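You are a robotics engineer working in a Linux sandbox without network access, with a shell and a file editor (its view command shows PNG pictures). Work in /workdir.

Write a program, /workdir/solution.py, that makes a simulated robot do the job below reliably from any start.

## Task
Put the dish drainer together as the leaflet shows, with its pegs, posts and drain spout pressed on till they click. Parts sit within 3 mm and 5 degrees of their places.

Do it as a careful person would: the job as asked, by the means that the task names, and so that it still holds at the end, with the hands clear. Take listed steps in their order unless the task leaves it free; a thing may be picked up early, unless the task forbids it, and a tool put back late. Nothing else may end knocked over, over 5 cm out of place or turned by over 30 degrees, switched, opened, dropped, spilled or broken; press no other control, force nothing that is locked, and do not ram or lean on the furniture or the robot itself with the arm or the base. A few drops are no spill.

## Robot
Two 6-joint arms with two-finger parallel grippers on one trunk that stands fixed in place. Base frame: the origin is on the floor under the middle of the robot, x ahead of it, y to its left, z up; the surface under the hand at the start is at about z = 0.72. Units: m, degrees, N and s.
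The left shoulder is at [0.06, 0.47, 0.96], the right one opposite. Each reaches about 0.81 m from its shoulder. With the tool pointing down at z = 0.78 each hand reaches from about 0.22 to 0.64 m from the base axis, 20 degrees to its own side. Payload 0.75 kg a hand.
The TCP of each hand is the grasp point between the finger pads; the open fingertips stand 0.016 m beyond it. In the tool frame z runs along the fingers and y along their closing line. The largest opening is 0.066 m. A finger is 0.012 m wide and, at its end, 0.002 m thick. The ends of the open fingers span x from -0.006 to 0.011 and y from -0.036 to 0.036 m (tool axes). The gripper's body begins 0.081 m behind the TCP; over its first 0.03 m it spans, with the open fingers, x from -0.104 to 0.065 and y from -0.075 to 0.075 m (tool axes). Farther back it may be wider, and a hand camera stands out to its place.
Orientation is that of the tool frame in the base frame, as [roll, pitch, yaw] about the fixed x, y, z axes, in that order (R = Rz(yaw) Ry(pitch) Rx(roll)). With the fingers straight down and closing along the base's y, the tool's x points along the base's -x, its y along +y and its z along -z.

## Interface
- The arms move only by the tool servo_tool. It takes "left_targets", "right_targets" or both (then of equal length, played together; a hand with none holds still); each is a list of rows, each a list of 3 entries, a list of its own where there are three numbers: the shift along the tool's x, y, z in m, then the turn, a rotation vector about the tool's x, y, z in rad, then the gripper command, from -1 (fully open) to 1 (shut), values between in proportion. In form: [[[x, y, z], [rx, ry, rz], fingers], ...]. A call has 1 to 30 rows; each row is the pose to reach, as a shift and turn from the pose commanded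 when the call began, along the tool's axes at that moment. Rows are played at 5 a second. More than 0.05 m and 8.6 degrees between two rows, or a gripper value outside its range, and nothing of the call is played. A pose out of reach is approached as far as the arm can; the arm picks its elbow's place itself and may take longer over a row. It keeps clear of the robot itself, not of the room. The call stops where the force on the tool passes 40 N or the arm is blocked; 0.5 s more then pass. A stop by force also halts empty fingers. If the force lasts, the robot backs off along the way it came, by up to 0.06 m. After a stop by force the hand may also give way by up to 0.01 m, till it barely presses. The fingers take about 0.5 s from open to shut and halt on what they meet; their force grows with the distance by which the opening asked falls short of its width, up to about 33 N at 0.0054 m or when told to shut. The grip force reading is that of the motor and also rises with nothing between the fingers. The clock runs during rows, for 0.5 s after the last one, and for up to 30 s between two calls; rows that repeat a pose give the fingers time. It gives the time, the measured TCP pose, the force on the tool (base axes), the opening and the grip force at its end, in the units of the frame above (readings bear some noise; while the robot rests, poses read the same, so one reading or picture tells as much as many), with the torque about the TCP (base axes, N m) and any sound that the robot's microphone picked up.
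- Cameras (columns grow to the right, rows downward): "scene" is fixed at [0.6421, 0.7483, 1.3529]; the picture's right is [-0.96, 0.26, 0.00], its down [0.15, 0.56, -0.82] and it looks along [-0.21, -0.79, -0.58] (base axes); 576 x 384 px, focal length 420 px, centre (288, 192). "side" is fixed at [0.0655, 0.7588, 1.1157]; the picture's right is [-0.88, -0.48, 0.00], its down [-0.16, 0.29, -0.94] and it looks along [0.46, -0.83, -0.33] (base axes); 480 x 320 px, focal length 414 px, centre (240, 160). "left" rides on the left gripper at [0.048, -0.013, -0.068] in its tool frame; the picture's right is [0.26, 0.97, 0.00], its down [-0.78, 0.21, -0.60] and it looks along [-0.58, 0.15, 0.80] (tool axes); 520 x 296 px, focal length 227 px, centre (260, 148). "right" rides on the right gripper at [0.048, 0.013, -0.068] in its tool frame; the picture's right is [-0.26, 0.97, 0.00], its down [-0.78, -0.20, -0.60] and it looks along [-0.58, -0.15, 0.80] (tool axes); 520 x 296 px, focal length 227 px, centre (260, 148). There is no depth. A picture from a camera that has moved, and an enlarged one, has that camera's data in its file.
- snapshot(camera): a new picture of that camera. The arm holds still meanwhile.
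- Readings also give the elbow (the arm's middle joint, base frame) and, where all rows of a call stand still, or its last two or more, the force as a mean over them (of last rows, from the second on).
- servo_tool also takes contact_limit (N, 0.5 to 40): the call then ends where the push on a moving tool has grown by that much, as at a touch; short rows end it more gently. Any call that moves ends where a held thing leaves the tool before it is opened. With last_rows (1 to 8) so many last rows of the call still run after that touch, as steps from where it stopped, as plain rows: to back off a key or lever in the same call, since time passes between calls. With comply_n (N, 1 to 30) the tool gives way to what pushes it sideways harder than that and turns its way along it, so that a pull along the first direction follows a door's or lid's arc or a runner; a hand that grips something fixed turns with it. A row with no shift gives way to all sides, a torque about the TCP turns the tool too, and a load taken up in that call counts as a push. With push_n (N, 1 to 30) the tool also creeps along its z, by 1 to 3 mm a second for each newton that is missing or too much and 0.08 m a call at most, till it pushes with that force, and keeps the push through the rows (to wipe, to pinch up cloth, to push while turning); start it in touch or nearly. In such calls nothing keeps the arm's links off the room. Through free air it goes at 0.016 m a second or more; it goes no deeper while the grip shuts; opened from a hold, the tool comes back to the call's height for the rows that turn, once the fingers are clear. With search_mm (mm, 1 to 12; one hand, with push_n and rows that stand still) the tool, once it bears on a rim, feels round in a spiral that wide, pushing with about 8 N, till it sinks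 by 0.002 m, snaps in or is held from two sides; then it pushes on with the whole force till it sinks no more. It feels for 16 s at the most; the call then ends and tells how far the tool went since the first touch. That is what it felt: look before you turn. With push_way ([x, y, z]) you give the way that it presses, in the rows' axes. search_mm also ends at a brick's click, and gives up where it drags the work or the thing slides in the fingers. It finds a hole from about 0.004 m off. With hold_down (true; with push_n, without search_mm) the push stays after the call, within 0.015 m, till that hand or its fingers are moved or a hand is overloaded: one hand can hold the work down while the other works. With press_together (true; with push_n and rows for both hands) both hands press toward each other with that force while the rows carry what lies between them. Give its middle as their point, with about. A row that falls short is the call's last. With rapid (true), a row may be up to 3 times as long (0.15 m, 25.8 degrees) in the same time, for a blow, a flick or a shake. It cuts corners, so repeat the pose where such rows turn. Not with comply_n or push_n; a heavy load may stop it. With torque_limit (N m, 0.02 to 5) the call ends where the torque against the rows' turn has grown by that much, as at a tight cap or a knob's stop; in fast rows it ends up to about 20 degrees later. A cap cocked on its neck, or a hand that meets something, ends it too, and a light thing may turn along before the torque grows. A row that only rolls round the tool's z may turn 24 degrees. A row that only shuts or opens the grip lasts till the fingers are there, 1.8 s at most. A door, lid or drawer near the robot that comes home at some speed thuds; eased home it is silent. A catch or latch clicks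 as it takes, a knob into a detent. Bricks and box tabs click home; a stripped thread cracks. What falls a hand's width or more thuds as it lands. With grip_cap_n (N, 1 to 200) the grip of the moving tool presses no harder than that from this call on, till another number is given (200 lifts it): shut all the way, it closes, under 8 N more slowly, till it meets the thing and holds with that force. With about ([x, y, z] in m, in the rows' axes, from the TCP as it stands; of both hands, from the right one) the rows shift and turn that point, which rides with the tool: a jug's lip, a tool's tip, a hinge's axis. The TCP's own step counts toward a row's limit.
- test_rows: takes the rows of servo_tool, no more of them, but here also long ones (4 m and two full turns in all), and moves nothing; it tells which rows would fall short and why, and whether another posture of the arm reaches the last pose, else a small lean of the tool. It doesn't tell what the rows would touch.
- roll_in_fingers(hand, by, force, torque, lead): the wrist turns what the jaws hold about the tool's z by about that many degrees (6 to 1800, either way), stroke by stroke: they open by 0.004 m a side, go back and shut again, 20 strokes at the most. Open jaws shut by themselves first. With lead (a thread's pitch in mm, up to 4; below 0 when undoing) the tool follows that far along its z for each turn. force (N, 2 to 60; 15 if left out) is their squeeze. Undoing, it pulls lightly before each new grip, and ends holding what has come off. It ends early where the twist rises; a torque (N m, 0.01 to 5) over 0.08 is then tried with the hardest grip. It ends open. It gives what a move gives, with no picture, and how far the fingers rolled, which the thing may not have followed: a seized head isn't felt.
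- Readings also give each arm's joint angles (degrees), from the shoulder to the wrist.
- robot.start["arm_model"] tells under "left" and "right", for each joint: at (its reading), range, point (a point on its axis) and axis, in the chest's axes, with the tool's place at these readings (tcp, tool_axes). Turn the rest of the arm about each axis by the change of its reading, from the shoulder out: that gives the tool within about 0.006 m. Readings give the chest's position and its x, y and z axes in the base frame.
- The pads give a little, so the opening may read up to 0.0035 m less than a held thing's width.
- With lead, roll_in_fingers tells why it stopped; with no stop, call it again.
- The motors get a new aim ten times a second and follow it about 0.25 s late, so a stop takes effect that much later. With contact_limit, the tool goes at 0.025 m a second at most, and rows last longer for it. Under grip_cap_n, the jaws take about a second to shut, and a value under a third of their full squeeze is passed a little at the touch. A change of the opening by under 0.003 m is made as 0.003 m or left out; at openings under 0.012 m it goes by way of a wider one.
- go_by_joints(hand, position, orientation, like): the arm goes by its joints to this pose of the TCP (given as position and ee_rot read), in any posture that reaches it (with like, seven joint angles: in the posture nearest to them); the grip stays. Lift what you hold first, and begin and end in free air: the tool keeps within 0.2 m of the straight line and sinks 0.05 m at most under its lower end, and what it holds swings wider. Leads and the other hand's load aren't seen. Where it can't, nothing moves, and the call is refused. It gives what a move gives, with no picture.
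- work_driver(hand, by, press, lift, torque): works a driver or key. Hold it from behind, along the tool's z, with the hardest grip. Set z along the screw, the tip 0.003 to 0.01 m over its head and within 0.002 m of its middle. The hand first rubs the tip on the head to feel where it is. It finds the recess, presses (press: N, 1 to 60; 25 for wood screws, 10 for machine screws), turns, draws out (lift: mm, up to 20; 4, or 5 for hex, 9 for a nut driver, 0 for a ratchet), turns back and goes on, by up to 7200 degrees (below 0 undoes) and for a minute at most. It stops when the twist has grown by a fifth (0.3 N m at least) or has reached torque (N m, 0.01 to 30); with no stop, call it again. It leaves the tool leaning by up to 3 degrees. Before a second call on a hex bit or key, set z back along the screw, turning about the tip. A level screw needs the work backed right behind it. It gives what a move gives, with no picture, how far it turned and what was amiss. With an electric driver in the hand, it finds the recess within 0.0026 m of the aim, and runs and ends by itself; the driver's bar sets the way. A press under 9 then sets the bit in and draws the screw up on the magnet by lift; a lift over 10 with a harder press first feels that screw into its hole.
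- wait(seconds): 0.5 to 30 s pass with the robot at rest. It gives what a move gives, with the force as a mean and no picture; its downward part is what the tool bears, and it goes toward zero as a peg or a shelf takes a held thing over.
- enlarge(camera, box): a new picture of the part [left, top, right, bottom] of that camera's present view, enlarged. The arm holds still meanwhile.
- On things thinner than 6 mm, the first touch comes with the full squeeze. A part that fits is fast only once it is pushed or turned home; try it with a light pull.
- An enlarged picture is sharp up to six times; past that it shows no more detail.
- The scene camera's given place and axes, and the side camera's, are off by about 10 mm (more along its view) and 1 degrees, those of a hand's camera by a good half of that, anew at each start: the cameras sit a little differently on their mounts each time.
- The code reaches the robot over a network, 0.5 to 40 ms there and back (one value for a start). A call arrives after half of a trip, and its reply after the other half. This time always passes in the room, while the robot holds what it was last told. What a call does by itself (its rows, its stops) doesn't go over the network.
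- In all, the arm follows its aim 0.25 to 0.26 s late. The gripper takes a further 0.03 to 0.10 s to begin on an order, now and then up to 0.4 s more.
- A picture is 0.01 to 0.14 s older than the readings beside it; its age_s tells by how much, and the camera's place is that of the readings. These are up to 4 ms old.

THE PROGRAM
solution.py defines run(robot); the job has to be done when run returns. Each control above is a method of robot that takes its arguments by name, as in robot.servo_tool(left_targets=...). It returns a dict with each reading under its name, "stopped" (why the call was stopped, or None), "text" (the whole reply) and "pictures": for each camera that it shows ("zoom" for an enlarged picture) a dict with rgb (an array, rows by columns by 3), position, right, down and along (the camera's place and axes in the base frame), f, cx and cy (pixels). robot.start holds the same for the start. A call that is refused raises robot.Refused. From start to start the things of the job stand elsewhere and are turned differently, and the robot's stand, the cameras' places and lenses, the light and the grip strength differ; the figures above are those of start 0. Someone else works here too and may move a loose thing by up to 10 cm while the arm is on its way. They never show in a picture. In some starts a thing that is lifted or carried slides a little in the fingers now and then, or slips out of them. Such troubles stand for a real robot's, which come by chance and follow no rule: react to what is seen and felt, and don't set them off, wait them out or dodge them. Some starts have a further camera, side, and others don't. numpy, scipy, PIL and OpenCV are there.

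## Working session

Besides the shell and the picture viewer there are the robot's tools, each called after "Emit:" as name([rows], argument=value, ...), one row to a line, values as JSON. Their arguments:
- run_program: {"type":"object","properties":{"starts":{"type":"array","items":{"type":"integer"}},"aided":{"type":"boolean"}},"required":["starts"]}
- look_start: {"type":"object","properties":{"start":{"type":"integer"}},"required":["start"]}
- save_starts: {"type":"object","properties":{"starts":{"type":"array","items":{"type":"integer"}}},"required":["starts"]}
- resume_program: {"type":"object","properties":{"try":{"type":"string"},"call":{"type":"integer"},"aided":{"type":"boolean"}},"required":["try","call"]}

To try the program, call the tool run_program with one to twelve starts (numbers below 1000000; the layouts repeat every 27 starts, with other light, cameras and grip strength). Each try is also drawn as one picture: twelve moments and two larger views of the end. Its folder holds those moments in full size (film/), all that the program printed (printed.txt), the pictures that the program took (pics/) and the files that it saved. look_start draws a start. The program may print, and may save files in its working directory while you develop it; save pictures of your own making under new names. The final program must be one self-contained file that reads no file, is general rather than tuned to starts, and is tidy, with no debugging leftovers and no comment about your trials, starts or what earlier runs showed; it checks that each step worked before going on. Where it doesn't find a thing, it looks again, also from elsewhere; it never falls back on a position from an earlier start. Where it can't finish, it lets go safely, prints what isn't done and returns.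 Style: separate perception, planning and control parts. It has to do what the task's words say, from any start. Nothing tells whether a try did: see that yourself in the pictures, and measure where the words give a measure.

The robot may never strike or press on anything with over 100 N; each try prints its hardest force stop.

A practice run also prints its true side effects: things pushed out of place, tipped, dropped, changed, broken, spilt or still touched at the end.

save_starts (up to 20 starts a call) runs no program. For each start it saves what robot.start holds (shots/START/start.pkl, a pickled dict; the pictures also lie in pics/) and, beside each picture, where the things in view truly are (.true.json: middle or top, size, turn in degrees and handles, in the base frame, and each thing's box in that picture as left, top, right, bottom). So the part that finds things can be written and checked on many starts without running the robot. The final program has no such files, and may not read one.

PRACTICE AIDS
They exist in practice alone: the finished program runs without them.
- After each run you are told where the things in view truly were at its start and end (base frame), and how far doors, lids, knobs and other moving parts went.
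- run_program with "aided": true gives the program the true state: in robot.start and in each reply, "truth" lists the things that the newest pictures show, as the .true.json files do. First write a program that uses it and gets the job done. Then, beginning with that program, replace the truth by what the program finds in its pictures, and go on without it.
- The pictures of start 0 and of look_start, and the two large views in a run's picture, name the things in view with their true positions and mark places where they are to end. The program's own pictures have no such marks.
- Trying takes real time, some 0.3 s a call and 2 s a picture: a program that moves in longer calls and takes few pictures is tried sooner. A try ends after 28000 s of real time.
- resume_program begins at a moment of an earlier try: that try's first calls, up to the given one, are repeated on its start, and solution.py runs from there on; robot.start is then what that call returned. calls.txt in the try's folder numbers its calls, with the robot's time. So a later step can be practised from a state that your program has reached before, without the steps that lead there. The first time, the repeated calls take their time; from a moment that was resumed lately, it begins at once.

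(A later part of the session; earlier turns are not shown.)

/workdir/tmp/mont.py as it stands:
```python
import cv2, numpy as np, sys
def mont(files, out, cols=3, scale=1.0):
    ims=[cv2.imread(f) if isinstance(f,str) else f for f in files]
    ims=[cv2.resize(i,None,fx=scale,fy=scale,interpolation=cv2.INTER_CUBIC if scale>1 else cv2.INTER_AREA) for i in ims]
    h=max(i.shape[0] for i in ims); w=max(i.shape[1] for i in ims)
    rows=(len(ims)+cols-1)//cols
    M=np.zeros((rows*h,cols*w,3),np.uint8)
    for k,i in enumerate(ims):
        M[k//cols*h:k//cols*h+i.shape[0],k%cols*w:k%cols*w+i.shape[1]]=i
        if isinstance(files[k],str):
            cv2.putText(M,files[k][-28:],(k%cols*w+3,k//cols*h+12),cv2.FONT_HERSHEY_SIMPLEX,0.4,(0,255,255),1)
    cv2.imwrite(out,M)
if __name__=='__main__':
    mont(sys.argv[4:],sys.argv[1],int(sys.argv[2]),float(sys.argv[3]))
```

View /workdir/tmp/a.png

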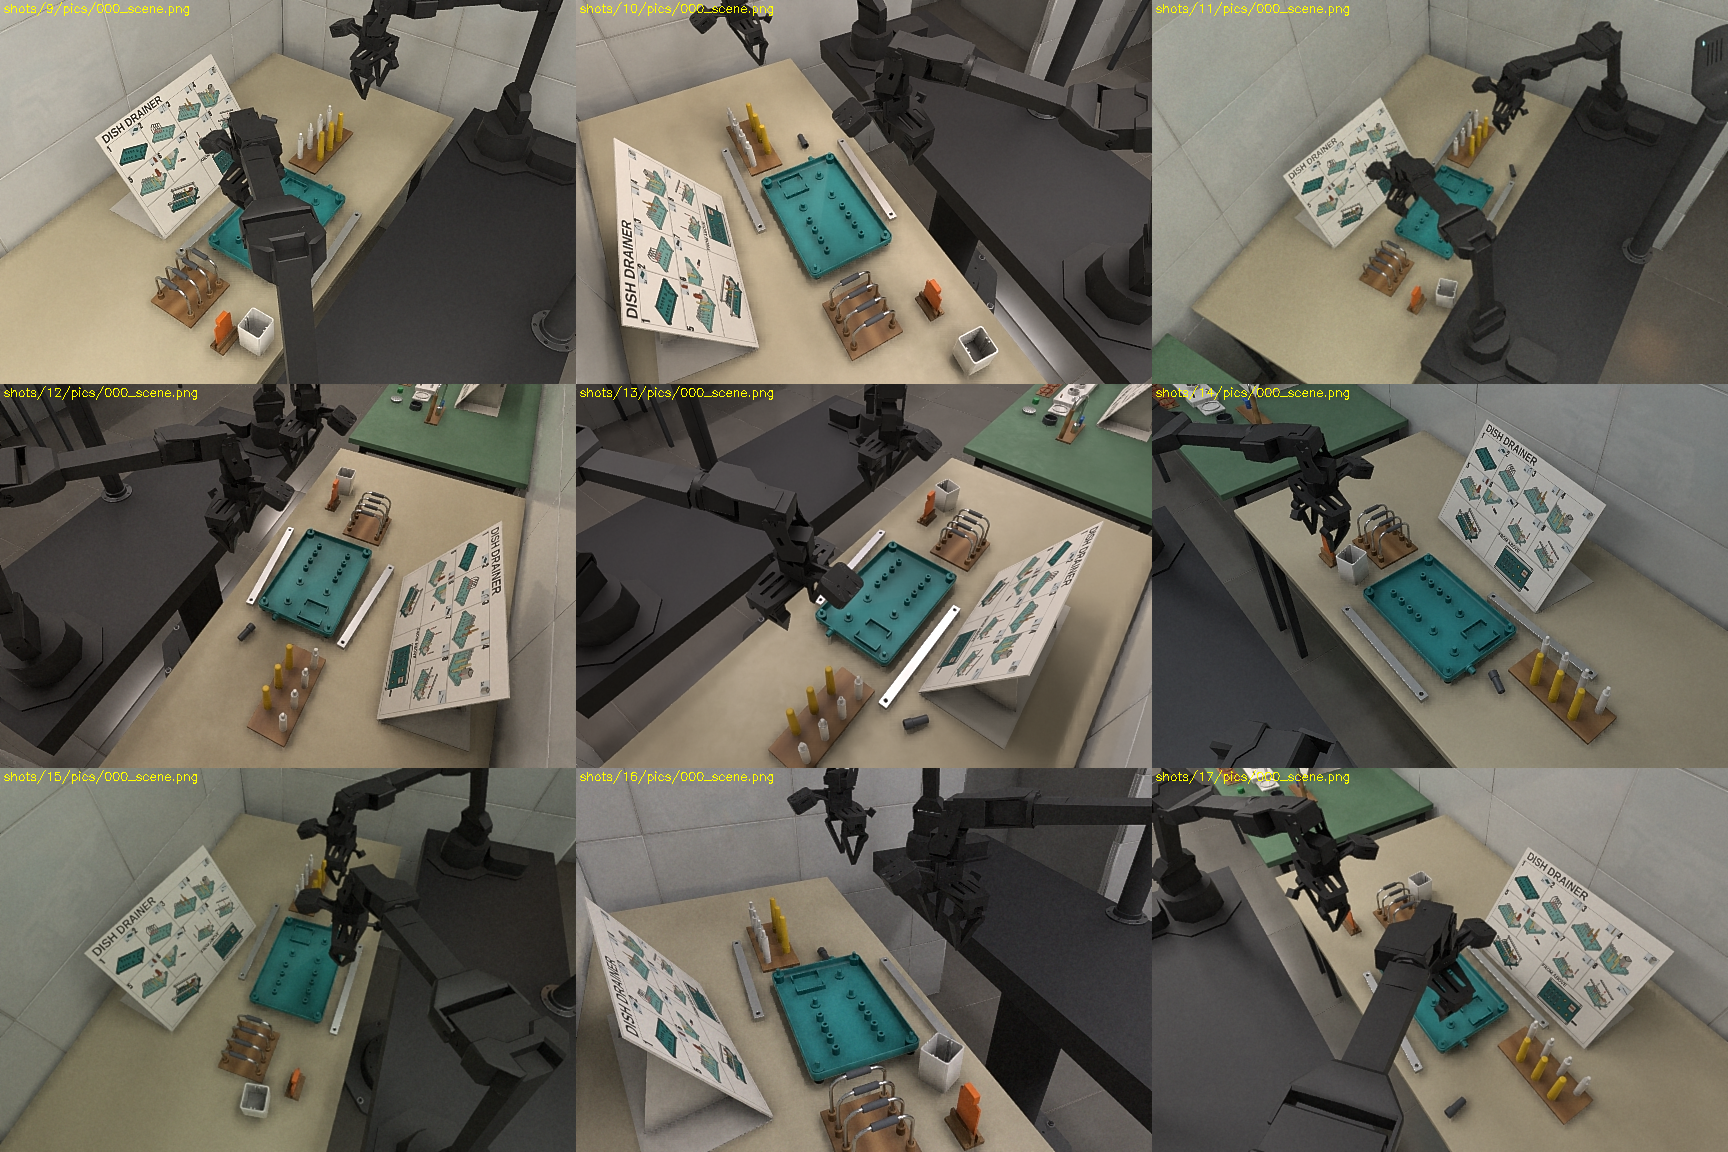

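View /workdir/tmp/b.png

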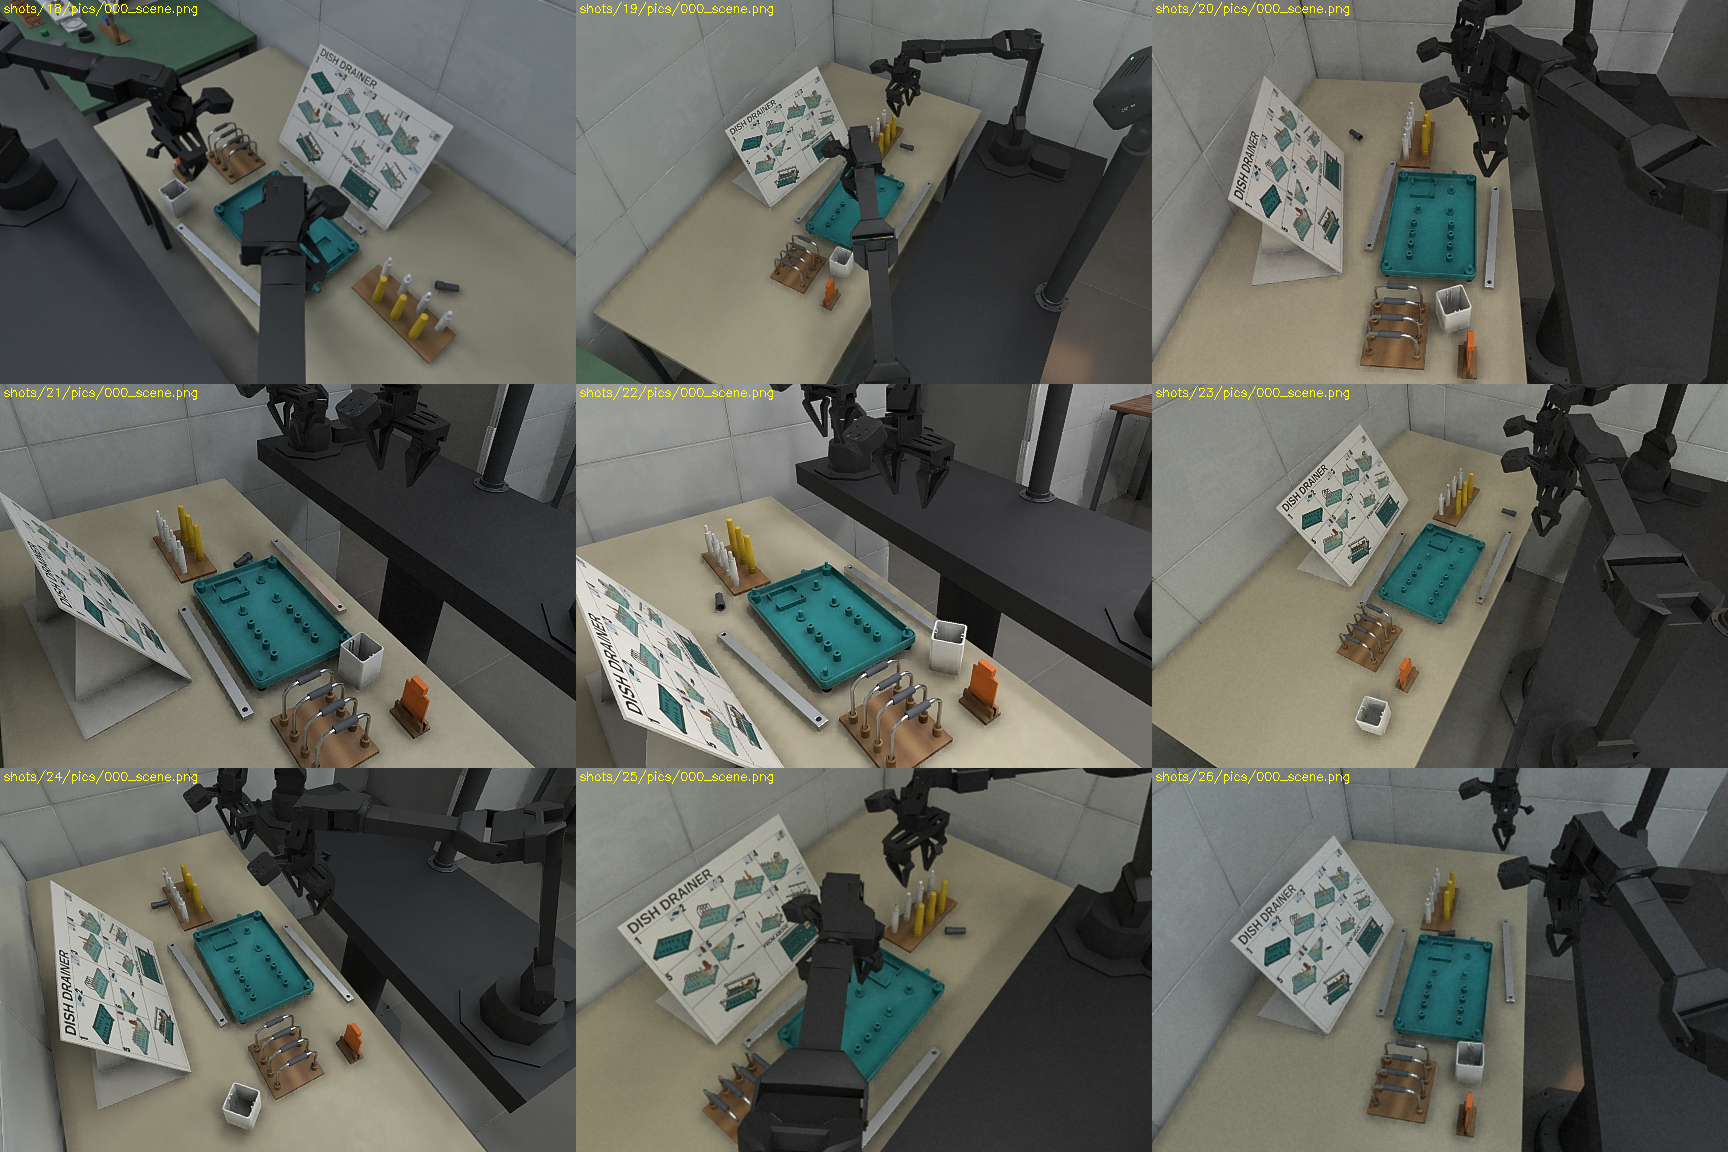

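Emit:
run_program(starts=[2], aided=true)

```text
start 2: the program ran to its end; ended at 1 s after 13 calls; force stops 0; side effects: none; picture: runs/003_start2/film.png
truly, at the start (base frame, m): plate hoop middle [0.54, 0.28, 0.775], turned -90.0 degrees; plate hoop middle [0.54, 0.248, 0.775], turned -90.0 degrees; plate hoop middle [0.54, 0.216, 0.775], turned -90.0 degrees; plate hoop middle [0.54, 0.184, 0.775], turned -90.0 degrees; cutlery cup middle [0.44, 0.163, 0.757], turned 2.0 degrees; orange divider middle [0.4, 0.28, 0.774], turned -90.0 degrees; side rail middle [0.324, -0.107, 0.726], turned -93.0 degrees; side rail middle [0.655, 0.109, 0.726], turned -91.0 degrees; yellow tumbler peg middle [0.534, -0.318, 0.778], turned -90.0 degrees; yellow tumbler peg middle [0.534, -0.37, 0.778], turned -90.0 degrees; yellow tumbler peg middle [0.534, -0.422, 0.778], turned -90.0 degrees; white corner post middle [0.586, -0.292, 0.772], turned -90.0 degrees; white corner post middle [0.586, -0.344, 0.772], turned -90.0 degrees; white corner post middle [0.586, -0.396, 0.772], turned -90.0 degrees; white corner post middle [0.586, -0.448, 0.772], turned -90.0 degrees; grey drain spout middle [0.411, -0.327, 0.73], turned -149.0 degrees
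truly, at the end (base frame, m): plate hoop middle [0.54, 0.28, 0.775], turned -90.0 degrees; plate hoop middle [0.54, 0.248, 0.775], turned -90.0 degrees; plate hoop middle [0.54, 0.216, 0.775], turned -90.0 degrees; plate hoop middle [0.54, 0.184, 0.775], turned -90.0 degrees; cutlery cup middle [0.44, 0.163, 0.757], turned 2.0 degrees; orange divider middle [0.4, 0.28, 0.774], turned -90.0 degrees; side rail middle [0.324, -0.107, 0.726], turned -93.0 degrees; side rail middle [0.655, 0.109, 0.726], turned -91.0 degrees; yellow tumbler peg middle [0.534, -0.318, 0.778], turned -90.0 degrees; yellow tumbler peg middle [0.534, -0.37, 0.778], turned -90.0 degrees; yellow tumbler peg middle [0.534, -0.422, 0.778], turned -90.0 degrees; white corner post middle [0.586, -0.292, 0.772], turned -90.0 degrees; white corner post middle [0.586, -0.344, 0.772], turned -90.0 degrees; white corner post middle [0.586, -0.396, 0.772], turned -90.0 degrees; white corner post middle [0.586, -0.448, 0.772], turned -90.0 degrees; grey drain spout middle [0.411, -0.327, 0.73], turned -149.0 degrees
8, 0.822]}, {'name': 'plate hoop', 'centre': [0.54, 0.248, 0.775], 'size': [0.012, 0.097, 0.094], 'yaw': -90.0, 'tilt': 0, 'foot_top_z': [0.728, 0.822]}, {'name': 'plate hoop', 'centre': [0.54, 0.216, 0.775], 'size': [0.012, 0.097, 0.094], 'yaw': -90.0, 'tilt': 0, 'foot_top_z': [0.728, 0.822]}, {'name': 'plate hoop', 'centre': [0.54, 0.184, 0.775], 'size': [0.012, 0.097, 0.094], 'yaw': -90.0, 'tilt': 0, 'foot_top_z': [0.728, 0.822]}, {'name': 'cutlery cup', 'centre': [0.44, 0.163, 0.757], 'size': [0.056, 0.056, 0.075], 'yaw': 2.0, 'tilt': 0, 'foot_top_z': [0.72, 0.795]}, {'name': 'orange divider', 'centre': [0.4, 0.28, 0.774], 'size': [0.049, 0.012, 0.092], 'yaw': -90.0, 'tilt': 0, 'foot_top_z':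 [0.728, 0.82]}, {'name': 'side rail', 'centre': [0.324, -0.107, 0.726], 'size': [0.314, 0.02, 0.013], 'yaw': -93.0, 'tilt': 0, 'foot_top_z': [0.72, 0.733]}, {'name': 'side rail', 'centre': [0.655, 0.109, 0.726], 'size': [0.314, 0.02, 0.013], 'yaw': -91.0, 'tilt': 0, 'foot_top_z': [0.72, 0.733]}, {'name': 'yellow tumbler peg', 'centre': [0.534, -0.318, 0.778], 'size': [0.019, 0.019, 0.1], 'yaw': -90.0, 'tilt': 0, 'foot_top_z': [0.728, 0.828]}, {'name': 'yellow tumbler peg', 'centre': [0.534, -0.37, 0.778], 'size': [0.019, 0.019, 0.1], 'yaw': -90.0, 'tilt': 0, 'foot_top_z': [0.728, 0.828]}, {'name': 'yellow tumbler peg', 'centre': [0.534, -0.422, 0.778], 'size': [0.019, 0.019, 0.1], 'yaw': -90.0, 'tilt': 0, 'foot_top_z': [0.728, 0.828]}, {'name': 'white corner post', 'centre': [0.586, -0.292, 0.772], 'size': [0.016, 0.016, 0.088], 'yaw': -90.0, 'tilt': 0, 'foot_top_z': [0.728, 0.816]}, {'name': 'white corner post', 'centre': [0.586, -0.344, 0.772], 'size': [0.016, 0.016, 0.088], 'yaw': -90.0, 'tilt': 0, 'foot_top_z': [0.728, 0.816]}, {'name': 'white corner post', 'centre': [0.586, -0.396, 0.772], 'size': [0.016, 0.016, 0.088], 'yaw': -90.0, 'tilt': 0, 'foot_top_z': [0.728, 0.816]}, {'name': 'white corner post', 'centre': [0.586, -0.448, 0.772], 'size': [0.016, 0.016, 0.088], 'yaw': -90.0, 'tilt': 0, 'foot_top_z': [0.728, 0.816]}, {'name': 'grey drain spout', 'centre': [0.411, -0.327, 0.73], 'size': [0.021, 0.021, 0.05], 'yaw': -149.0, 'tilt': 93, 'foot_top_z': [0.718, 0.742]}]
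4.52 times; it has an f, cx and cy of its own
{'position': array([0.1403, 0.62  , 1.3461]), 'right': array([-0.8318, -0.5551,  0.    ]), 'down': array([-0.3159,  0.4734, -0.8223]), 'along': array([ 0.4564, -0.684 , -0.5691]), 'f': 2030.0, 'cx': 482.3, 'cy': 189.7, 'age_s': 0.049} (384, 576, 3)
```

```bash
cd /workdir; ls runs runs/003_start2 runs/003_start2/*/; cat runs/003_start2/calls.txt; python3 tmp/mont.py tmp/a.png 3 1 $(ls runs/003_start2/pics/*zoom*.png | head -8);  python3 tmp/mont.py tmp/b.png 3 1 $(ls runs/003_start2/pics/*zoom*.png | tail -5)
```

```text
runs:
003_start2

runs/003_start2:
calls.txt
film
film.png
pics
printed.txt
solution.py

runs/003_start2/film/:
00_0s.png
01_0s.png
02_0s.png
03_0s.png
04_0s.png
05_0s.png
06_1s.png
07_1s.png
08_1s.png
09_1s.png
10_1s.png
11_1s.png

runs/003_start2/pics/:
000_left.json
000_left.png
000_right.json
000_right.png
000_scene.json
000_scene.png
000_side.json
000_side.png
001_zoom.json
001_zoom.png
002_zoom.json
002_zoom.png
003_zoom.json
003_zoom.png
004_zoom.json
004_zoom.png
005_zoom.json
005_zoom.png
006_zoom.json
006_zoom.png
007_zoom.json
007_zoom.png
008_zoom.json
008_zoom.png
009_zoom.json
009_zoom.png
010_zoom.json
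010_zoom.png
011_zoom.json
011_zoom.png
012_zoom.json
012_zoom.png
013_zoom.json
013_zoom.png
1 0.0 s enlarge
2 0.1 s enlarge
3 0.1 s enlarge
4 0.2 s enlarge
5 0.2 s enlarge
6 0.2 s enlarge
7 0.3 s enlarge
8 0.3 s enlarge
9 0.4 s enlarge
10 0.4 s enlarge
11 0.5 s enlarge
12 0.5 s enlarge
13 0.6 s enlarge
```

View /workdir/tmp/a.png

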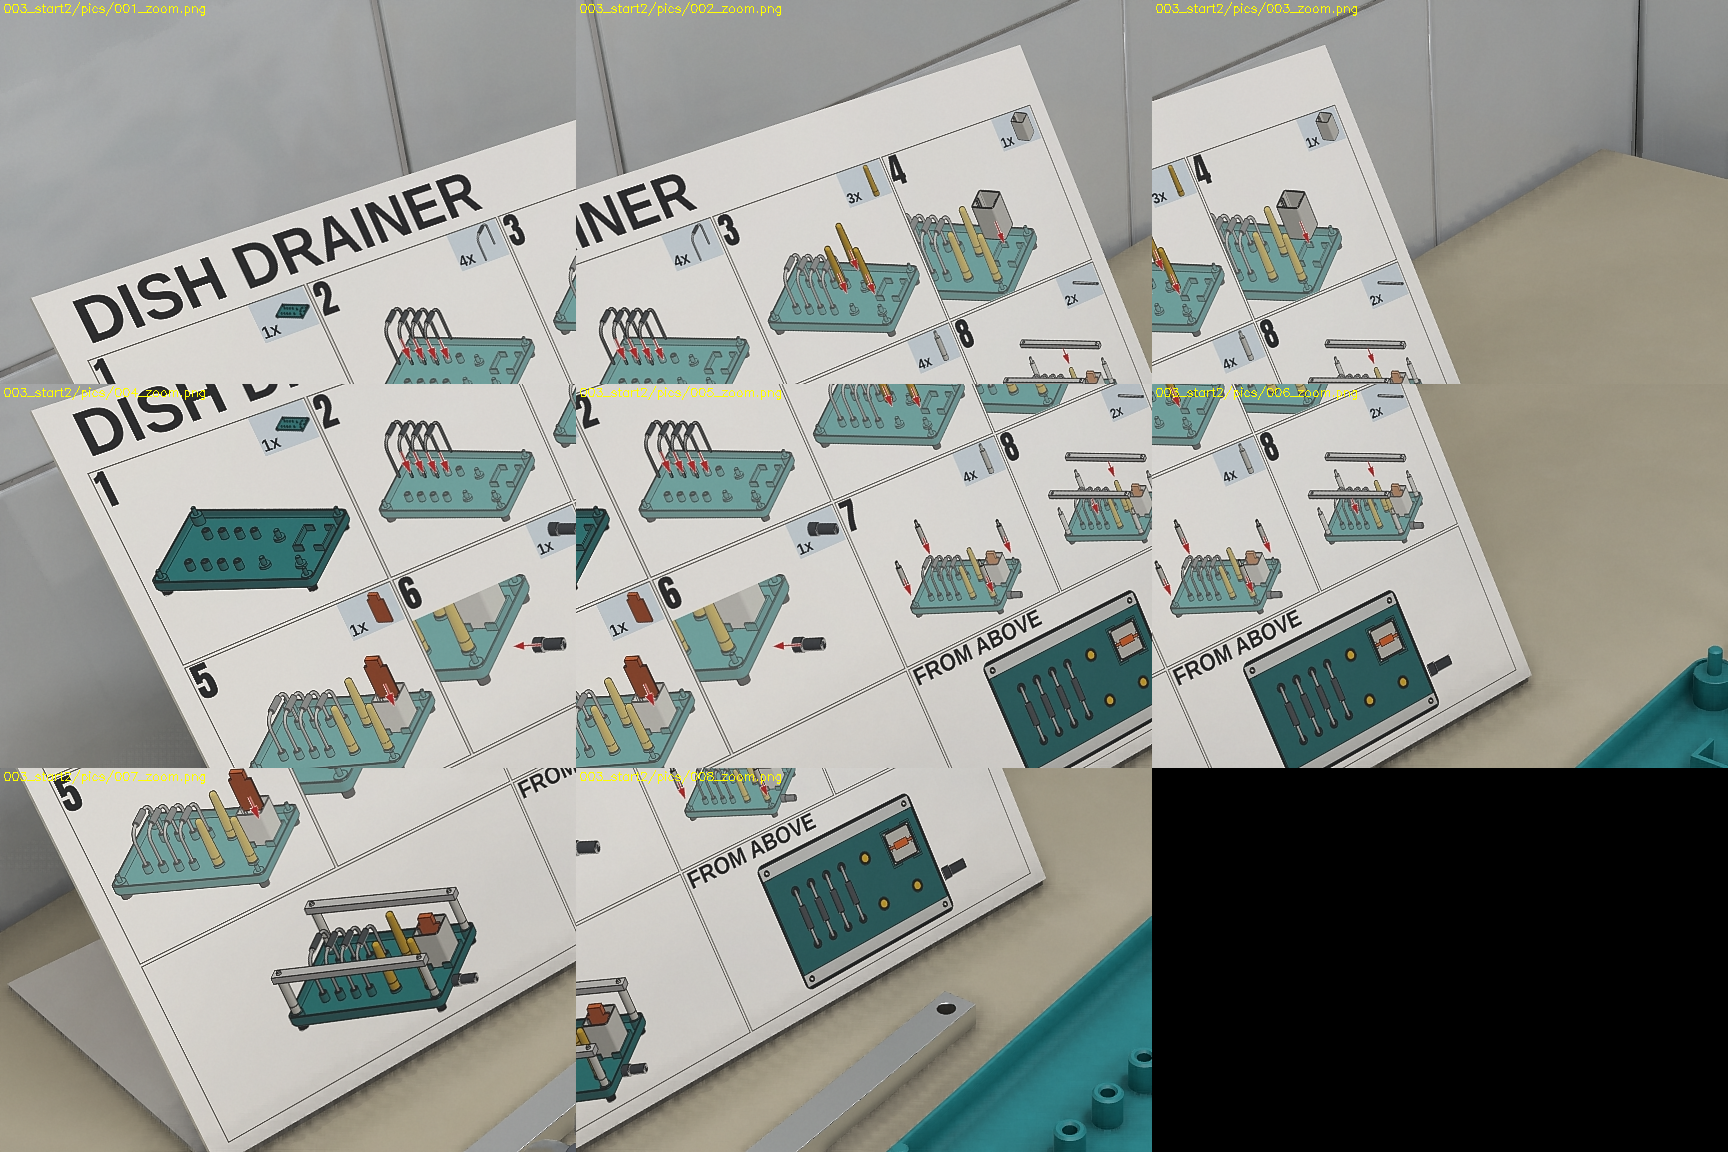

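View /workdir/tmp/b.png

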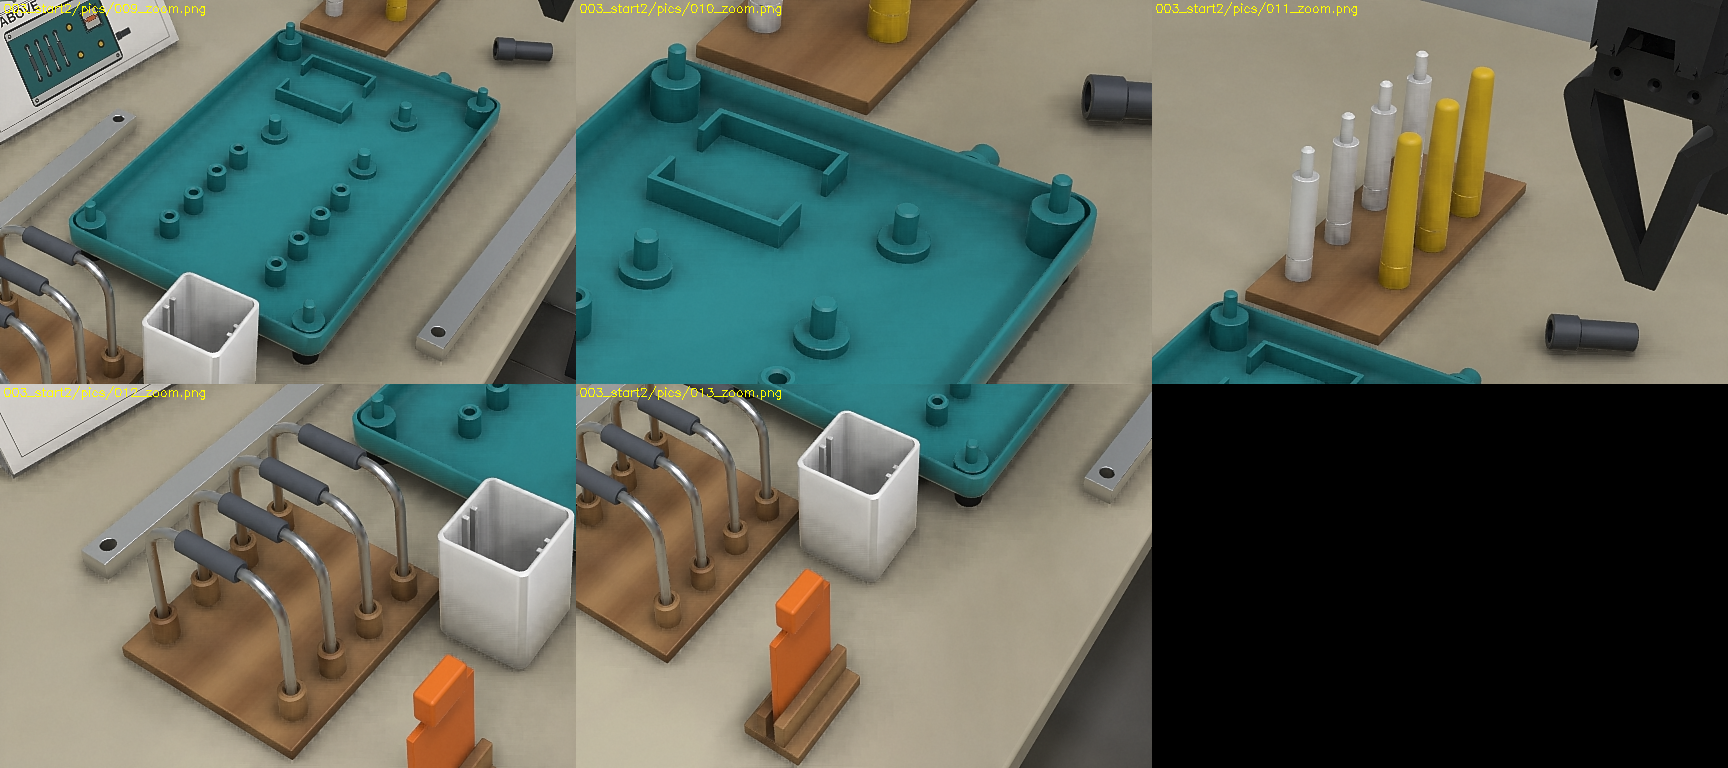

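View /workdir/runs/003_start2/film.png

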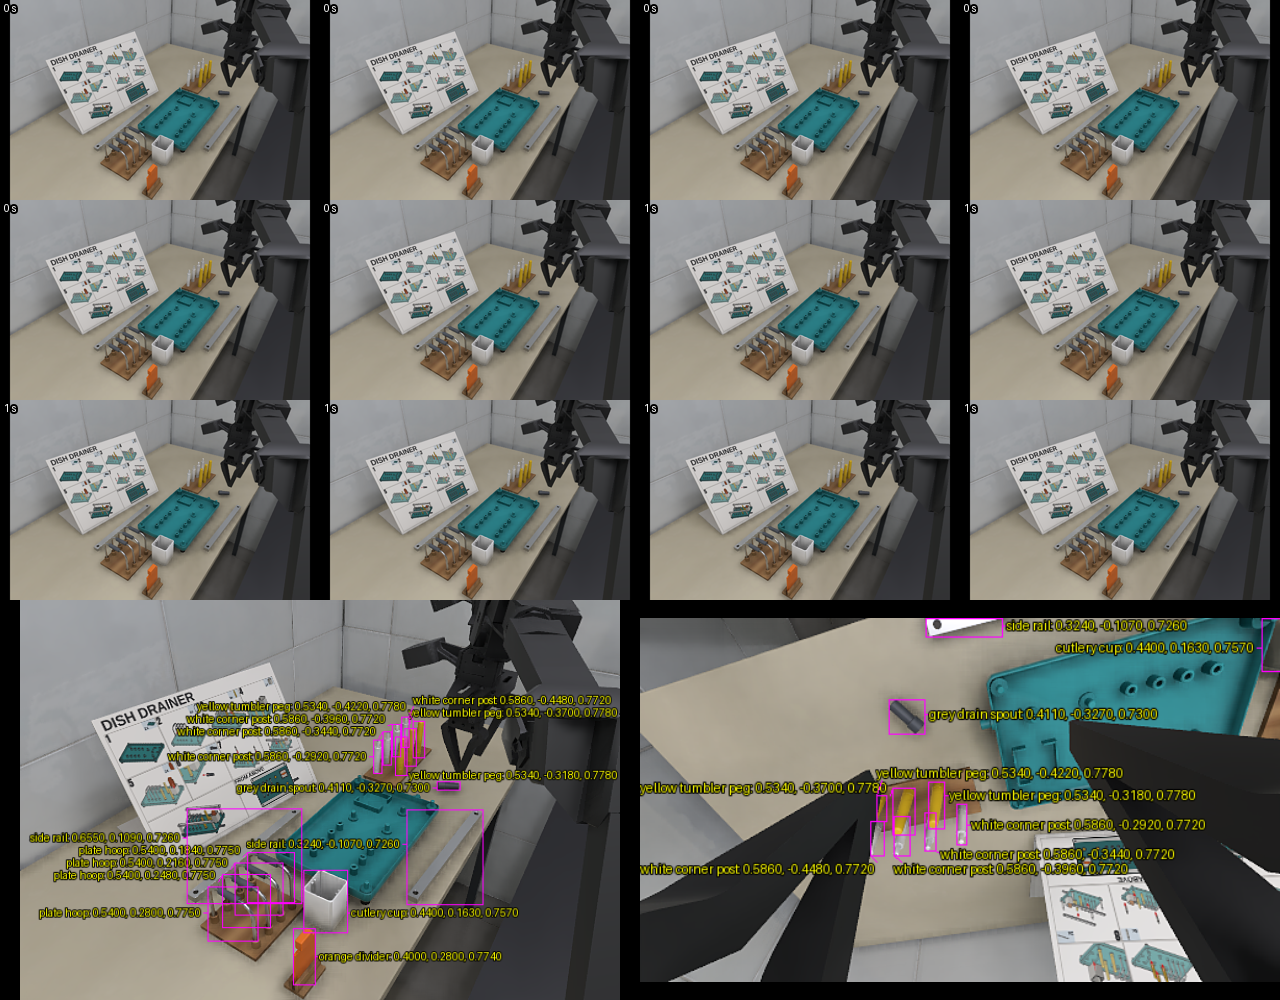

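```bash
cd /workdir; cat > solution.py <<'E'
import numpy as np, cv2, time, os, pickle
from scipy.spatial.transform import Rotation as Ro
LOG=[]
def pose(r,h):
    return np.array(r[h+'_position']), Ro.from_euler('xyz',r[h+'_ee_rot'],degrees=True).as_matrix()
D=np.diag([-1.,1,-1])
def ori(yaw=0,pitch=0,spin=0):
    return Ro.from_euler('z',yaw,degrees=True).as_matrix()@Ro.from_euler('y',-pitch,degrees=True).as_matrix()@D@Ro.from_euler('z',spin,degrees=True).as_matrix()
def run(robot):
    print(os.getcwd(), os.listdir('.'), os.cpu_count())
    st={'r':robot.start}
    def go(h,p,R,g=-1):
        p0,R0=pose(st['r'],h)
        d=R0.T@(np.array(p)-p0); w=Ro.from_matrix(R0.T@R).as_rotvec()
        n=int(max(np.linalg.norm(d)/0.03,np.degrees(np.linalg.norm(w))/7,1))+1
        rows=[[list(d*k/n),list(w*k/n),g] for k in range(1,n+1)]
        rows+= [rows[-1]]*2
        t=time.time()
        r=robot.servo_tool(**{h+'_targets':rows})
        st['r']=r
        p1,R1=pose(r,h)
        print(h,'go',p,'err',np.round((p1-p)*1000,1),np.round(np.degrees(Ro.from_matrix(R1@R.T).as_rotvec()),1),r['stopped'],list(r['pictures']),r[h+'_ft_force'],len(rows),round(time.time()-t,2),r['time'])
    def snap(c,box=None):
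        t=time.time()
        r=robot.snapshot(camera=c) if box is None else robot.enlarge(camera=c,box=box)
        print('snap',c,list(r),round(time.time()-t,2))
        LOG.append(dict(cam=c,box=box,pic=dict(list(r['pictures'].values())[0]),read={k:v for k,v in st['r'].items() if k!='pictures'}))
        return r
    go('left',[0.3,0.4,1.05],ori())
    print(st['r']['text'])
    go('right',[0.3,-0.4,1.05],ori())
    print(snap('scene')['text'])
    for p,R in [([0.38,-0.08,1.0],ori(0,-15)),([0.36,-0.12,0.88],ori(0,0)),([0.42,-0.25,0.9],ori(60,0)),([0.5,-0.3,0.86],ori(90,10)),([0.45,-0.35,0.8],ori(90,35))]:
        go('right',p,R); go('right',p,R)
        r=snap('right')
        for b in [[0,0,260,148],[260,0,520,148],[130,0,390,148]]: snap('right',b)
    print(r['text'])
    go('right',[0.3,-0.4,1.05],ori())
    for p,R in [([0.38,0.03,1.0],ori(0,-15)),([0.36,0.03,0.88],ori(0,0)),([0.42,0.15,0.92],ori(-60,0))]:
        go('left',p,R); go('left',p,R)
        snap('left')
        for b in [[0,0,260,148],[260,0,520,148],[130,0,390,148]]: snap('left',b)
    print(robot.test_rows(left_targets=[[[-0.3,0,0],[0,0,0],-1]])['text'])
    print(robot.wait(seconds=0.5)['text'])
    pickle.dump(LOG,open('log.pkl','wb'))
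E
```

```text
(no output)
```

Emit:
run_program(starts=[2])

```text
start 2: the program ran to its end; ended at 42 s after 54 calls; force stops 0; side effects: none; picture: runs/004_start2/film.png
truly, at the start (base frame, m): plate hoop middle [0.54, 0.28, 0.775], turned -90.0 degrees; plate hoop middle [0.54, 0.248, 0.775], turned -90.0 degrees; plate hoop middle [0.54, 0.216, 0.775], turned -90.0 degrees; plate hoop middle [0.54, 0.184, 0.775], turned -90.0 degrees; cutlery cup middle [0.44, 0.163, 0.757], turned 2.0 degrees; orange divider middle [0.4, 0.28, 0.774], turned -90.0 degrees; side rail middle [0.324, -0.107, 0.726], turned -93.0 degrees; side rail middle [0.655, 0.109, 0.726], turned -91.0 degrees; yellow tumbler peg middle [0.534, -0.318, 0.778], turned -90.0 degrees; yellow tumbler peg middle [0.534, -0.37, 0.778], turned -90.0 degrees; yellow tumbler peg middle [0.534, -0.422, 0.778], turned -90.0 degrees; white corner post middle [0.586, -0.292, 0.772], turned -90.0 degrees; white corner post middle [0.586, -0.344, 0.772], turned -90.0 degrees; white corner post middle [0.586, -0.396, 0.772], turned -90.0 degrees; white corner post middle [0.586, -0.448, 0.772], turned -90.0 degrees; grey drain spout middle [0.411, -0.327, 0.73], turned -149.0 degrees
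truly, at the end (base frame, m): plate hoop middle [0.54, 0.28, 0.775], turned -90.0 degrees; plate hoop middle [0.54, 0.248, 0.775], turned -90.0 degrees; plate hoop middle [0.54, 0.216, 0.775], turned -90.0 degrees; plate hoop middle [0.54, 0.184, 0.775], turned -90.0 degrees; cutlery cup middle [0.44, 0.163, 0.757], turned 2.0 degrees; orange divider middle [0.4, 0.28, 0.774], turned -90.0 degrees; side rail middle [0.324, -0.107, 0.726], turned -93.0 degrees; side rail middle [0.655, 0.109, 0.726], turned -91.0 degrees; yellow tumbler peg middle [0.534, -0.318, 0.778], turned -90.0 degrees; yellow tumbler peg middle [0.534, -0.37, 0.778], turned -90.0 degrees; yellow tumbler peg middle [0.534, -0.422, 0.778], turned -90.0 degrees; white corner post middle [0.586, -0.292, 0.772], turned -90.0 degrees; white corner post middle [0.586, -0.344, 0.772], turned -90.0 degrees; white corner post middle [0.586, -0.396, 0.772], turned -90.0 degrees; white corner post middle [0.586, -0.448, 0.772], turned -90.0 degrees; grey drain spout middle [0.411, -0.327, 0.73], turned -149.0 degrees
5.1, -0.7] 15 1.51 32.0
left go [0.38, 0.03, 1.0] err [-1.4 22.   1.9] [ 0.6 -0.9  0.2] None [] [-4.2, 4.6, -1.0] 4 0.37 32.8
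snap left ['stopped', 'text', 'taken', 'pictures'] 0.4
snap left ['stopped', 'text', '2.00 times; it has an f, cx and cy of its own', 'pictures'] 0.28
snap left ['stopped', 'text', '2.00 times; it has an f, cx and cy of its own', 'pictures'] 0.27
snap left ['stopped', 'text', '2.00 times; it has an f, cx and cy of its own', 'pictures'] 0.26
left go [0.36, 0.03, 0.88] err [ 0.7 -4.2 -8.4] [ 0.7  0.4 -0.3] None [] [5.9, -8.6, -0.2] 7 0.97 35.0
left go [0.36, 0.03, 0.88] err [-2.9  1.  -3.8] [ 0.3  0.2 -0.3] None [] [6.9, -10.9, -2.3] 4 0.75 36.4
snap left ['stopped', 'text', 'taken', 'pictures'] 0.36
snap left ['stopped', 'text', '2.00 times; it has an f, cx and cy of its own', 'pictures'] 0.26
snap left ['stopped', 'text', '2.00 times; it has an f, cx and cy of its own', 'pictures'] 0.23
snap left ['stopped', 'text', '2.00 times; it has an f, cx and cy of its own', 'pictures'] 0.25
left go [0.42, 0.15, 0.92] err [-2.3 -1.1  0.8] [-0.7 -0.2  0.4] None [] [7.8, -7.0, -1.2] 11 1.24 39.3
left go [0.42, 0.15, 0.92] err [-3.1  0.8  1.1] [-0.3  0.3 -0.1] None [] [-3.2, 1.3, -2.4] 4 0.63 40.6
snap left ['stopped', 'text', 'taken', 'pictures'] 0.46
snap left ['stopped', 'text', '2.00 times; it has an f, cx and cy of its own', 'pictures'] 0.28
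snap left ['stopped', 'text', '2.00 times; it has an f, cx and cy of its own', 'pictures'] 0.24
snap left ['stopped', 'text', '2.00 times; it has an f, cx and cy of its own', 'pictures'] 0.23
left hand would fall short: row 1 (row 1: the arm is stretched; short by 0.193 m and 0.0 degrees; no clear posture reaches the last pose from here)
time: 41.9
left_position: [0.4172, 0.1508, 0.9214]
left_ee_rot: [-179.6, 0.2, 119.9]
left_ft_force: [-3.2, 1.7, -2.5]
left_mean force: [-3.27, 1.65, -2.69]
left_ft_torque: [-0.1, -0.06, 0.12]
left_gripper_width: 0.0659
left_grip_force: 0.0
left_joint angles: [41.6, 27.0, 0.0, 78.3, 0.4, 74.7, -18.7]
left_elbow: [0.202, 0.3442, 1.2001]
right_position: [0.297, -0.4007, 1.0442]
right_ee_rot: [-179.9, -1.2, 179.4]
right_ft_force: [1.3, -0.4, -1.7]
right_mean force: [1.17, -0.44, -1.63]
right_ft_torque: [0.02, -0.07, 0.1]
right_gripper_width: 0.0659
right_grip_force: 0.1
right_joint angles: [16.1, -20.3, 0.0, 113.8, 0.3, 87.7, 16.6]
right_elbow: [0.0129, -0.4831, 1.2618]
chest position: [-0.0001, 0.0002, 0.9601]
chest axes: [[1.0, 0.0, 0.0], [0.0, 1.0, 0.0], [0.0, 0.0, 1.0]]
```

```bash
cd /workdir; ls runs/*; cat runs/004*/printed.txt | cut -c1-220 | head -150
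```

```text
runs/003_start2:
calls.txt
film
film.png
pics
printed.txt
solution.py

runs/004_start2:
calls.txt
film
film.png
log.pkl
pics
printed.txt
solution.py
/workdir/runs/004_start2 ['.link', 'solution.py', 'printed.txt', 'pics'] 2
left go [0.3, 0.4, 1.05] err [ 0.9 -2.  -1.4] [-0.9  0.2 -0.1] None [] [5.0, -3.2, 2.2] 14 1.32 3.4
time: 3.4
left_position: [0.3009, 0.398, 1.0486]
left_ee_rot: [-179.1, -0.2, 179.9]
left_ft_force: [5.0, -3.2, 2.2]
left_mean force: [4.87, -2.25, 2.47]
left_ft_torque: [0.05, -0.03, 0.05]
left_gripper_width: 0.0659
left_grip_force: 0.0
left_joint angles: [15.9, -20.4, 0.0, 113.0, 0.9, 87.3, 15.7]
left_elbow: [0.013, 0.4829, 1.262]
right_position: [0.3525, -0.225, 1.0513]
right_ee_rot: [-179.2, -0.9, -179.9]
right_ft_force: [-2.1, -1.1, -1.8]
right_mean force: [-2.32, -1.89, -1.25]
right_ft_torque: [0.1, -0.04, -0.01]
right_gripper_width: 0.0659
right_grip_force: 0.0
right_joint angles: [40.0, 5.1, 0.0, 85.4, 0.0, 90.8, 39.8]
right_elbow: [0.1261, -0.415, 1.2539]
left joints allow a turn about the tool's z of: [190.0, -160.0]
chest position: [-0.0001, 0.0002, 0.9601]
chest axes: [[1.0, 0.0, 0.0], [0.0, 1.0, 0.0], [0.0, 0.0, 1.0]]
right go [0.3, -0.4, 1.05] err [ 0.2  0.9 -0.9] [0.3 0.  0.2] None [] [5.2, 2.2, 3.4] 9 0.92 5.7
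snap scene ['stopped', 'text', 'taken', 'pictures'] 0.51
taken
right go [0.38, -0.08, 1.0] err [ 4.1 -2.5 -1.3] [-0.7 -0.3 -0.1] None [] [-10.0, -11.7, -4.6] 14 1.25 9.1
right go [0.38, -0.08, 1.0] err [ 2.4  0.5 -2.5] [ 0.   0.3 -0.4] None [] [1.4, 0.8, 0.0] 4 0.59 10.5
snap right ['stopped', 'text', 'taken', 'pictures'] 0.38
snap right ['stopped', 'text', '2.00 times; it has an f, cx and cy of its own', 'pictures'] 0.29
snap right ['stopped', 'text', '2.00 times; it has an f, cx and cy of its own', 'pictures'] 0.24
snap right ['stopped', 'text', '2.00 times; it has an f, cx and cy of its own', 'pictures'] 0.26
right go [0.36, -0.12, 0.88] err [-2.6  1.2 -3.1] [-0.5  0.4  0.2] None [] [6.6, 7.0, -0.9] 7 0.78 12.6
right go [0.36, -0.12, 0.88] err [-3.   1.8 -0.4] [0.2 0.  0.2] None [] [5.2, 6.6, -1.3] 4 0.65 13.9
snap right ['stopped', 'text', 'taken', 'pictures'] 0.37
snap right ['stopped', 'text', '2.00 times; it has an f, cx and cy of its own', 'pictures'] 0.26
snap right ['stopped', 'text', '2.00 times; it has an f, cx and cy of its own', 'pictures'] 0.22
snap right ['stopped', 'text', '2.00 times; it has an f, cx and cy of its own', 'pictures'] 0.22
right go [0.42, -0.25, 0.9] err [ 0.1  1.4 -0.2] [ 0.4  0.1 -0.3] None [] [7.0, 5.1, -1.7] 11 1.12 16.8
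right go [0.42, -0.25, 0.9] err [-1.3 -0.1 -0.1] [0.5 0.1 0.4] None [] [7.3, 5.4, -0.8] 4 0.59 18.2
snap right ['stopped', 'text', 'taken', 'pictures'] 0.46
snap right ['stopped', 'text', '2.00 times; it has an f, cx and cy of its own', 'pictures'] 0.23
snap right ['stopped', 'text', '2.00 times; it has an f, cx and cy of its own', 'pictures'] 0.23
snap right ['stopped', 'text', '2.00 times; it has an f, cx and cy of its own', 'pictures'] 0.22
right go [0.5, -0.3, 0.86] err [-3.1 -1.3  5.5] [ 0.1 -0.4 -0.3] None [] [-7.8, -2.0, -0.2] 7 0.87 20.3
right go [0.5, -0.3, 0.86] err [1.6 0.4 0.6] [ 0.   0.1 -0.1] None [] [-7.7, -1.3, 0.7] 4 0.59 21.7
snap right ['stopped', 'text', 'taken', 'pictures'] 0.39
snap right ['stopped', 'text', '2.00 times; it has an f, cx and cy of its own', 'pictures'] 0.27
snap right ['stopped', 'text', '2.00 times; it has an f, cx and cy of its own', 'pictures'] 0.22
snap right ['stopped', 'text', '2.00 times; it has an f, cx and cy of its own', 'pictures'] 0.22
right go [0.45, -0.35, 0.8] err [6.1 0.2 4.2] [ 0.2 -0.7  0.3] None [] [0.9, -0.1, 2.7] 6 0.77 23.6
right go [0.45, -0.35, 0.8] err [ 1.2 -0.1  0.7] [ 0.1 -0.3  0.3] None [] [2.0, -0.7, 1.8] 4 0.68 24.9
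snap right ['stopped', 'text', 'taken', 'pictures'] 0.42
snap right ['stopped', 'text', '2.00 times; it has an f, cx and cy of its own', 'pictures'] 0.22
snap right ['stopped', 'text', '2.00 times; it has an f, cx and cy of its own', 'pictures'] 0.25
snap right ['stopped', 'text', '2.00 times; it has an f, cx and cy of its own', 'pictures'] 0.25
taken
right go [0.3, -0.4, 1.05] err [-3.6 -1.3 -8.1] [-0.2  1.6 -0.7] None [] [0.2, -1.4, -4.2] 16 1.58 28.8
left go [0.38, 0.03, 1.0] err [-1.5 22.2  2.1] [ 0.6 -0.9  0.1] None [] [-4.3, 5.1, -0.7] 15 1.51 32.0
left go [0.38, 0.03, 1.0] err [-1.4 22.   1.9] [ 0.6 -0.9  0.2] None [] [-4.2, 4.6, -1.0] 4 0.37 32.8
snap left ['stopped', 'text', 'taken', 'pictures'] 0.4
snap left ['stopped', 'text', '2.00 times; it has an f, cx and cy of its own', 'pictures'] 0.28
snap left ['stopped', 'text', '2.00 times; it has an f, cx and cy of its own', 'pictures'] 0.27
snap left ['stopped', 'text', '2.00 times; it has an f, cx and cy of its own', 'pictures'] 0.26
left go [0.36, 0.03, 0.88] err [ 0.7 -4.2 -8.4] [ 0.7  0.4 -0.3] None [] [5.9, -8.6, -0.2] 7 0.97 35.0
left go [0.36, 0.03, 0.88] err [-2.9  1.  -3.8] [ 0.3  0.2 -0.3] None [] [6.9, -10.9, -2.3] 4 0.75 36.4
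snap left ['stopped', 'text', 'taken', 'pictures'] 0.36
snap left ['stopped', 'text', '2.00 times; it has an f, cx and cy of its own', 'pictures'] 0.26
snap left ['stopped', 'text', '2.00 times; it has an f, cx and cy of its own', 'pictures'] 0.23
snap left ['stopped', 'text', '2.00 times; it has an f, cx and cy of its own', 'pictures'] 0.25
left go [0.42, 0.15, 0.92] err [-2.3 -1.1  0.8] [-0.7 -0.2  0.4] None [] [7.8, -7.0, -1.2] 11 1.24 39.3
left go [0.42, 0.15, 0.92] err [-3.1  0.8  1.1] [-0.3  0.3 -0.1] None [] [-3.2, 1.3, -2.4] 4 0.63 40.6
snap left ['stopped', 'text', 'taken', 'pictures'] 0.46
snap left ['stopped', 'text', '2.00 times; it has an f, cx and cy of its own', 'pictures'] 0.28
snap left ['stopped', 'text', '2.00 times; it has an f, cx and cy of its own', 'pictures'] 0.24
snap left ['stopped', 'text', '2.00 times; it has an f, cx and cy of its own', 'pictures'] 0.23
left hand would fall short: row 1 (row 1: the arm is stretched; short by 0.193 m and 0.0 degrees; no clear posture reaches the last pose from here)
time: 41.9
left_position: [0.4172, 0.1508, 0.9214]
left_ee_rot: [-179.6, 0.2, 119.9]
left_ft_force: [-3.2, 1.7, -2.5]
left_mean force: [-3.27, 1.65, -2.69]
left_ft_torque: [-0.1, -0.06, 0.12]
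left_gripper_width: 0.0659
left_grip_force: 0.0
left_joint angles: [41.6, 27.0, 0.0, 78.3, 0.4, 74.7, -18.7]
left_elbow: [0.202, 0.3442, 1.2001]
right_position: [0.297, -0.4007, 1.0442]
right_ee_rot: [-179.9, -1.2, 179.4]
right_ft_force: [1.3, -0.4, -1.7]
right_mean force: [1.17, -0.44, -1.63]
right_ft_torque: [0.02, -0.07, 0.1]
right_gripper_width: 0.0659
right_grip_force: 0.1
right_joint angles: [16.1, -20.3, 0.0, 113.8, 0.3, 87.7, 16.6]
right_elbow: [0.0129, -0.4831, 1.2618]
chest position: [-0.0001, 0.0002, 0.9601]
chest axes: [[1.0, 0.0, 0.0], [0.0, 1.0, 0.0], [0.0, 0.0, 1.0]]
```

```bash
cd /workdir; ls runs/004_start2/pics/*.png | tr '\n' ' '; P=runs/004_start2/pics; python3 tmp/mont.py tmp/a.png 4 0.95 $(ls $P/*.png | grep -v 000_ | tail -32)
```

```text
runs/004_start2/pics/000_left.png runs/004_start2/pics/000_right.png runs/004_start2/pics/000_scene.png runs/004_start2/pics/000_side.png runs/004_start2/pics/004_scene.png runs/004_start2/pics/007_right.png runs/004_start2/pics/008_zoom.png runs/004_start2/pics/009_zoom.png runs/004_start2/pics/010_zoom.png runs/004_start2/pics/014_right.png runs/004_start2/pics/015_zoom.png runs/004_start2/pics/016_zoom.png runs/004_start2/pics/017_zoom.png runs/004_start2/pics/021_right.png runs/004_start2/pics/022_zoom.png runs/004_start2/pics/023_zoom.png runs/004_start2/pics/024_zoom.png runs/004_start2/pics/027_right.png runs/004_start2/pics/028_zoom.png runs/004_start2/pics/029_zoom.png runs/004_start2/pics/030_zoom.png runs/004_start2/pics/034_right.png runs/004_start2/pics/035_zoom.png runs/004_start2/pics/036_zoom.png runs/004_start2/pics/037_zoom.png runs/004_start2/pics/042_left.png runs/004_start2/pics/043_zoom.png runs/004_start2/pics/044_zoom.png runs/004_start2/pics/045_zoom.png runs/004_start2/pics/049_left.png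 runs/004_start2/pics/050_zoom.png runs/004_start2/pics/051_zoom.png runs/004_start2/pics/052_zoom.png runs/004_start2/pics/056_left.png runs/004_start2/pics/057_zoom.png runs/004_start2/pics/058_zoom.png runs/004_start2/pics/059_zoom.png 
```

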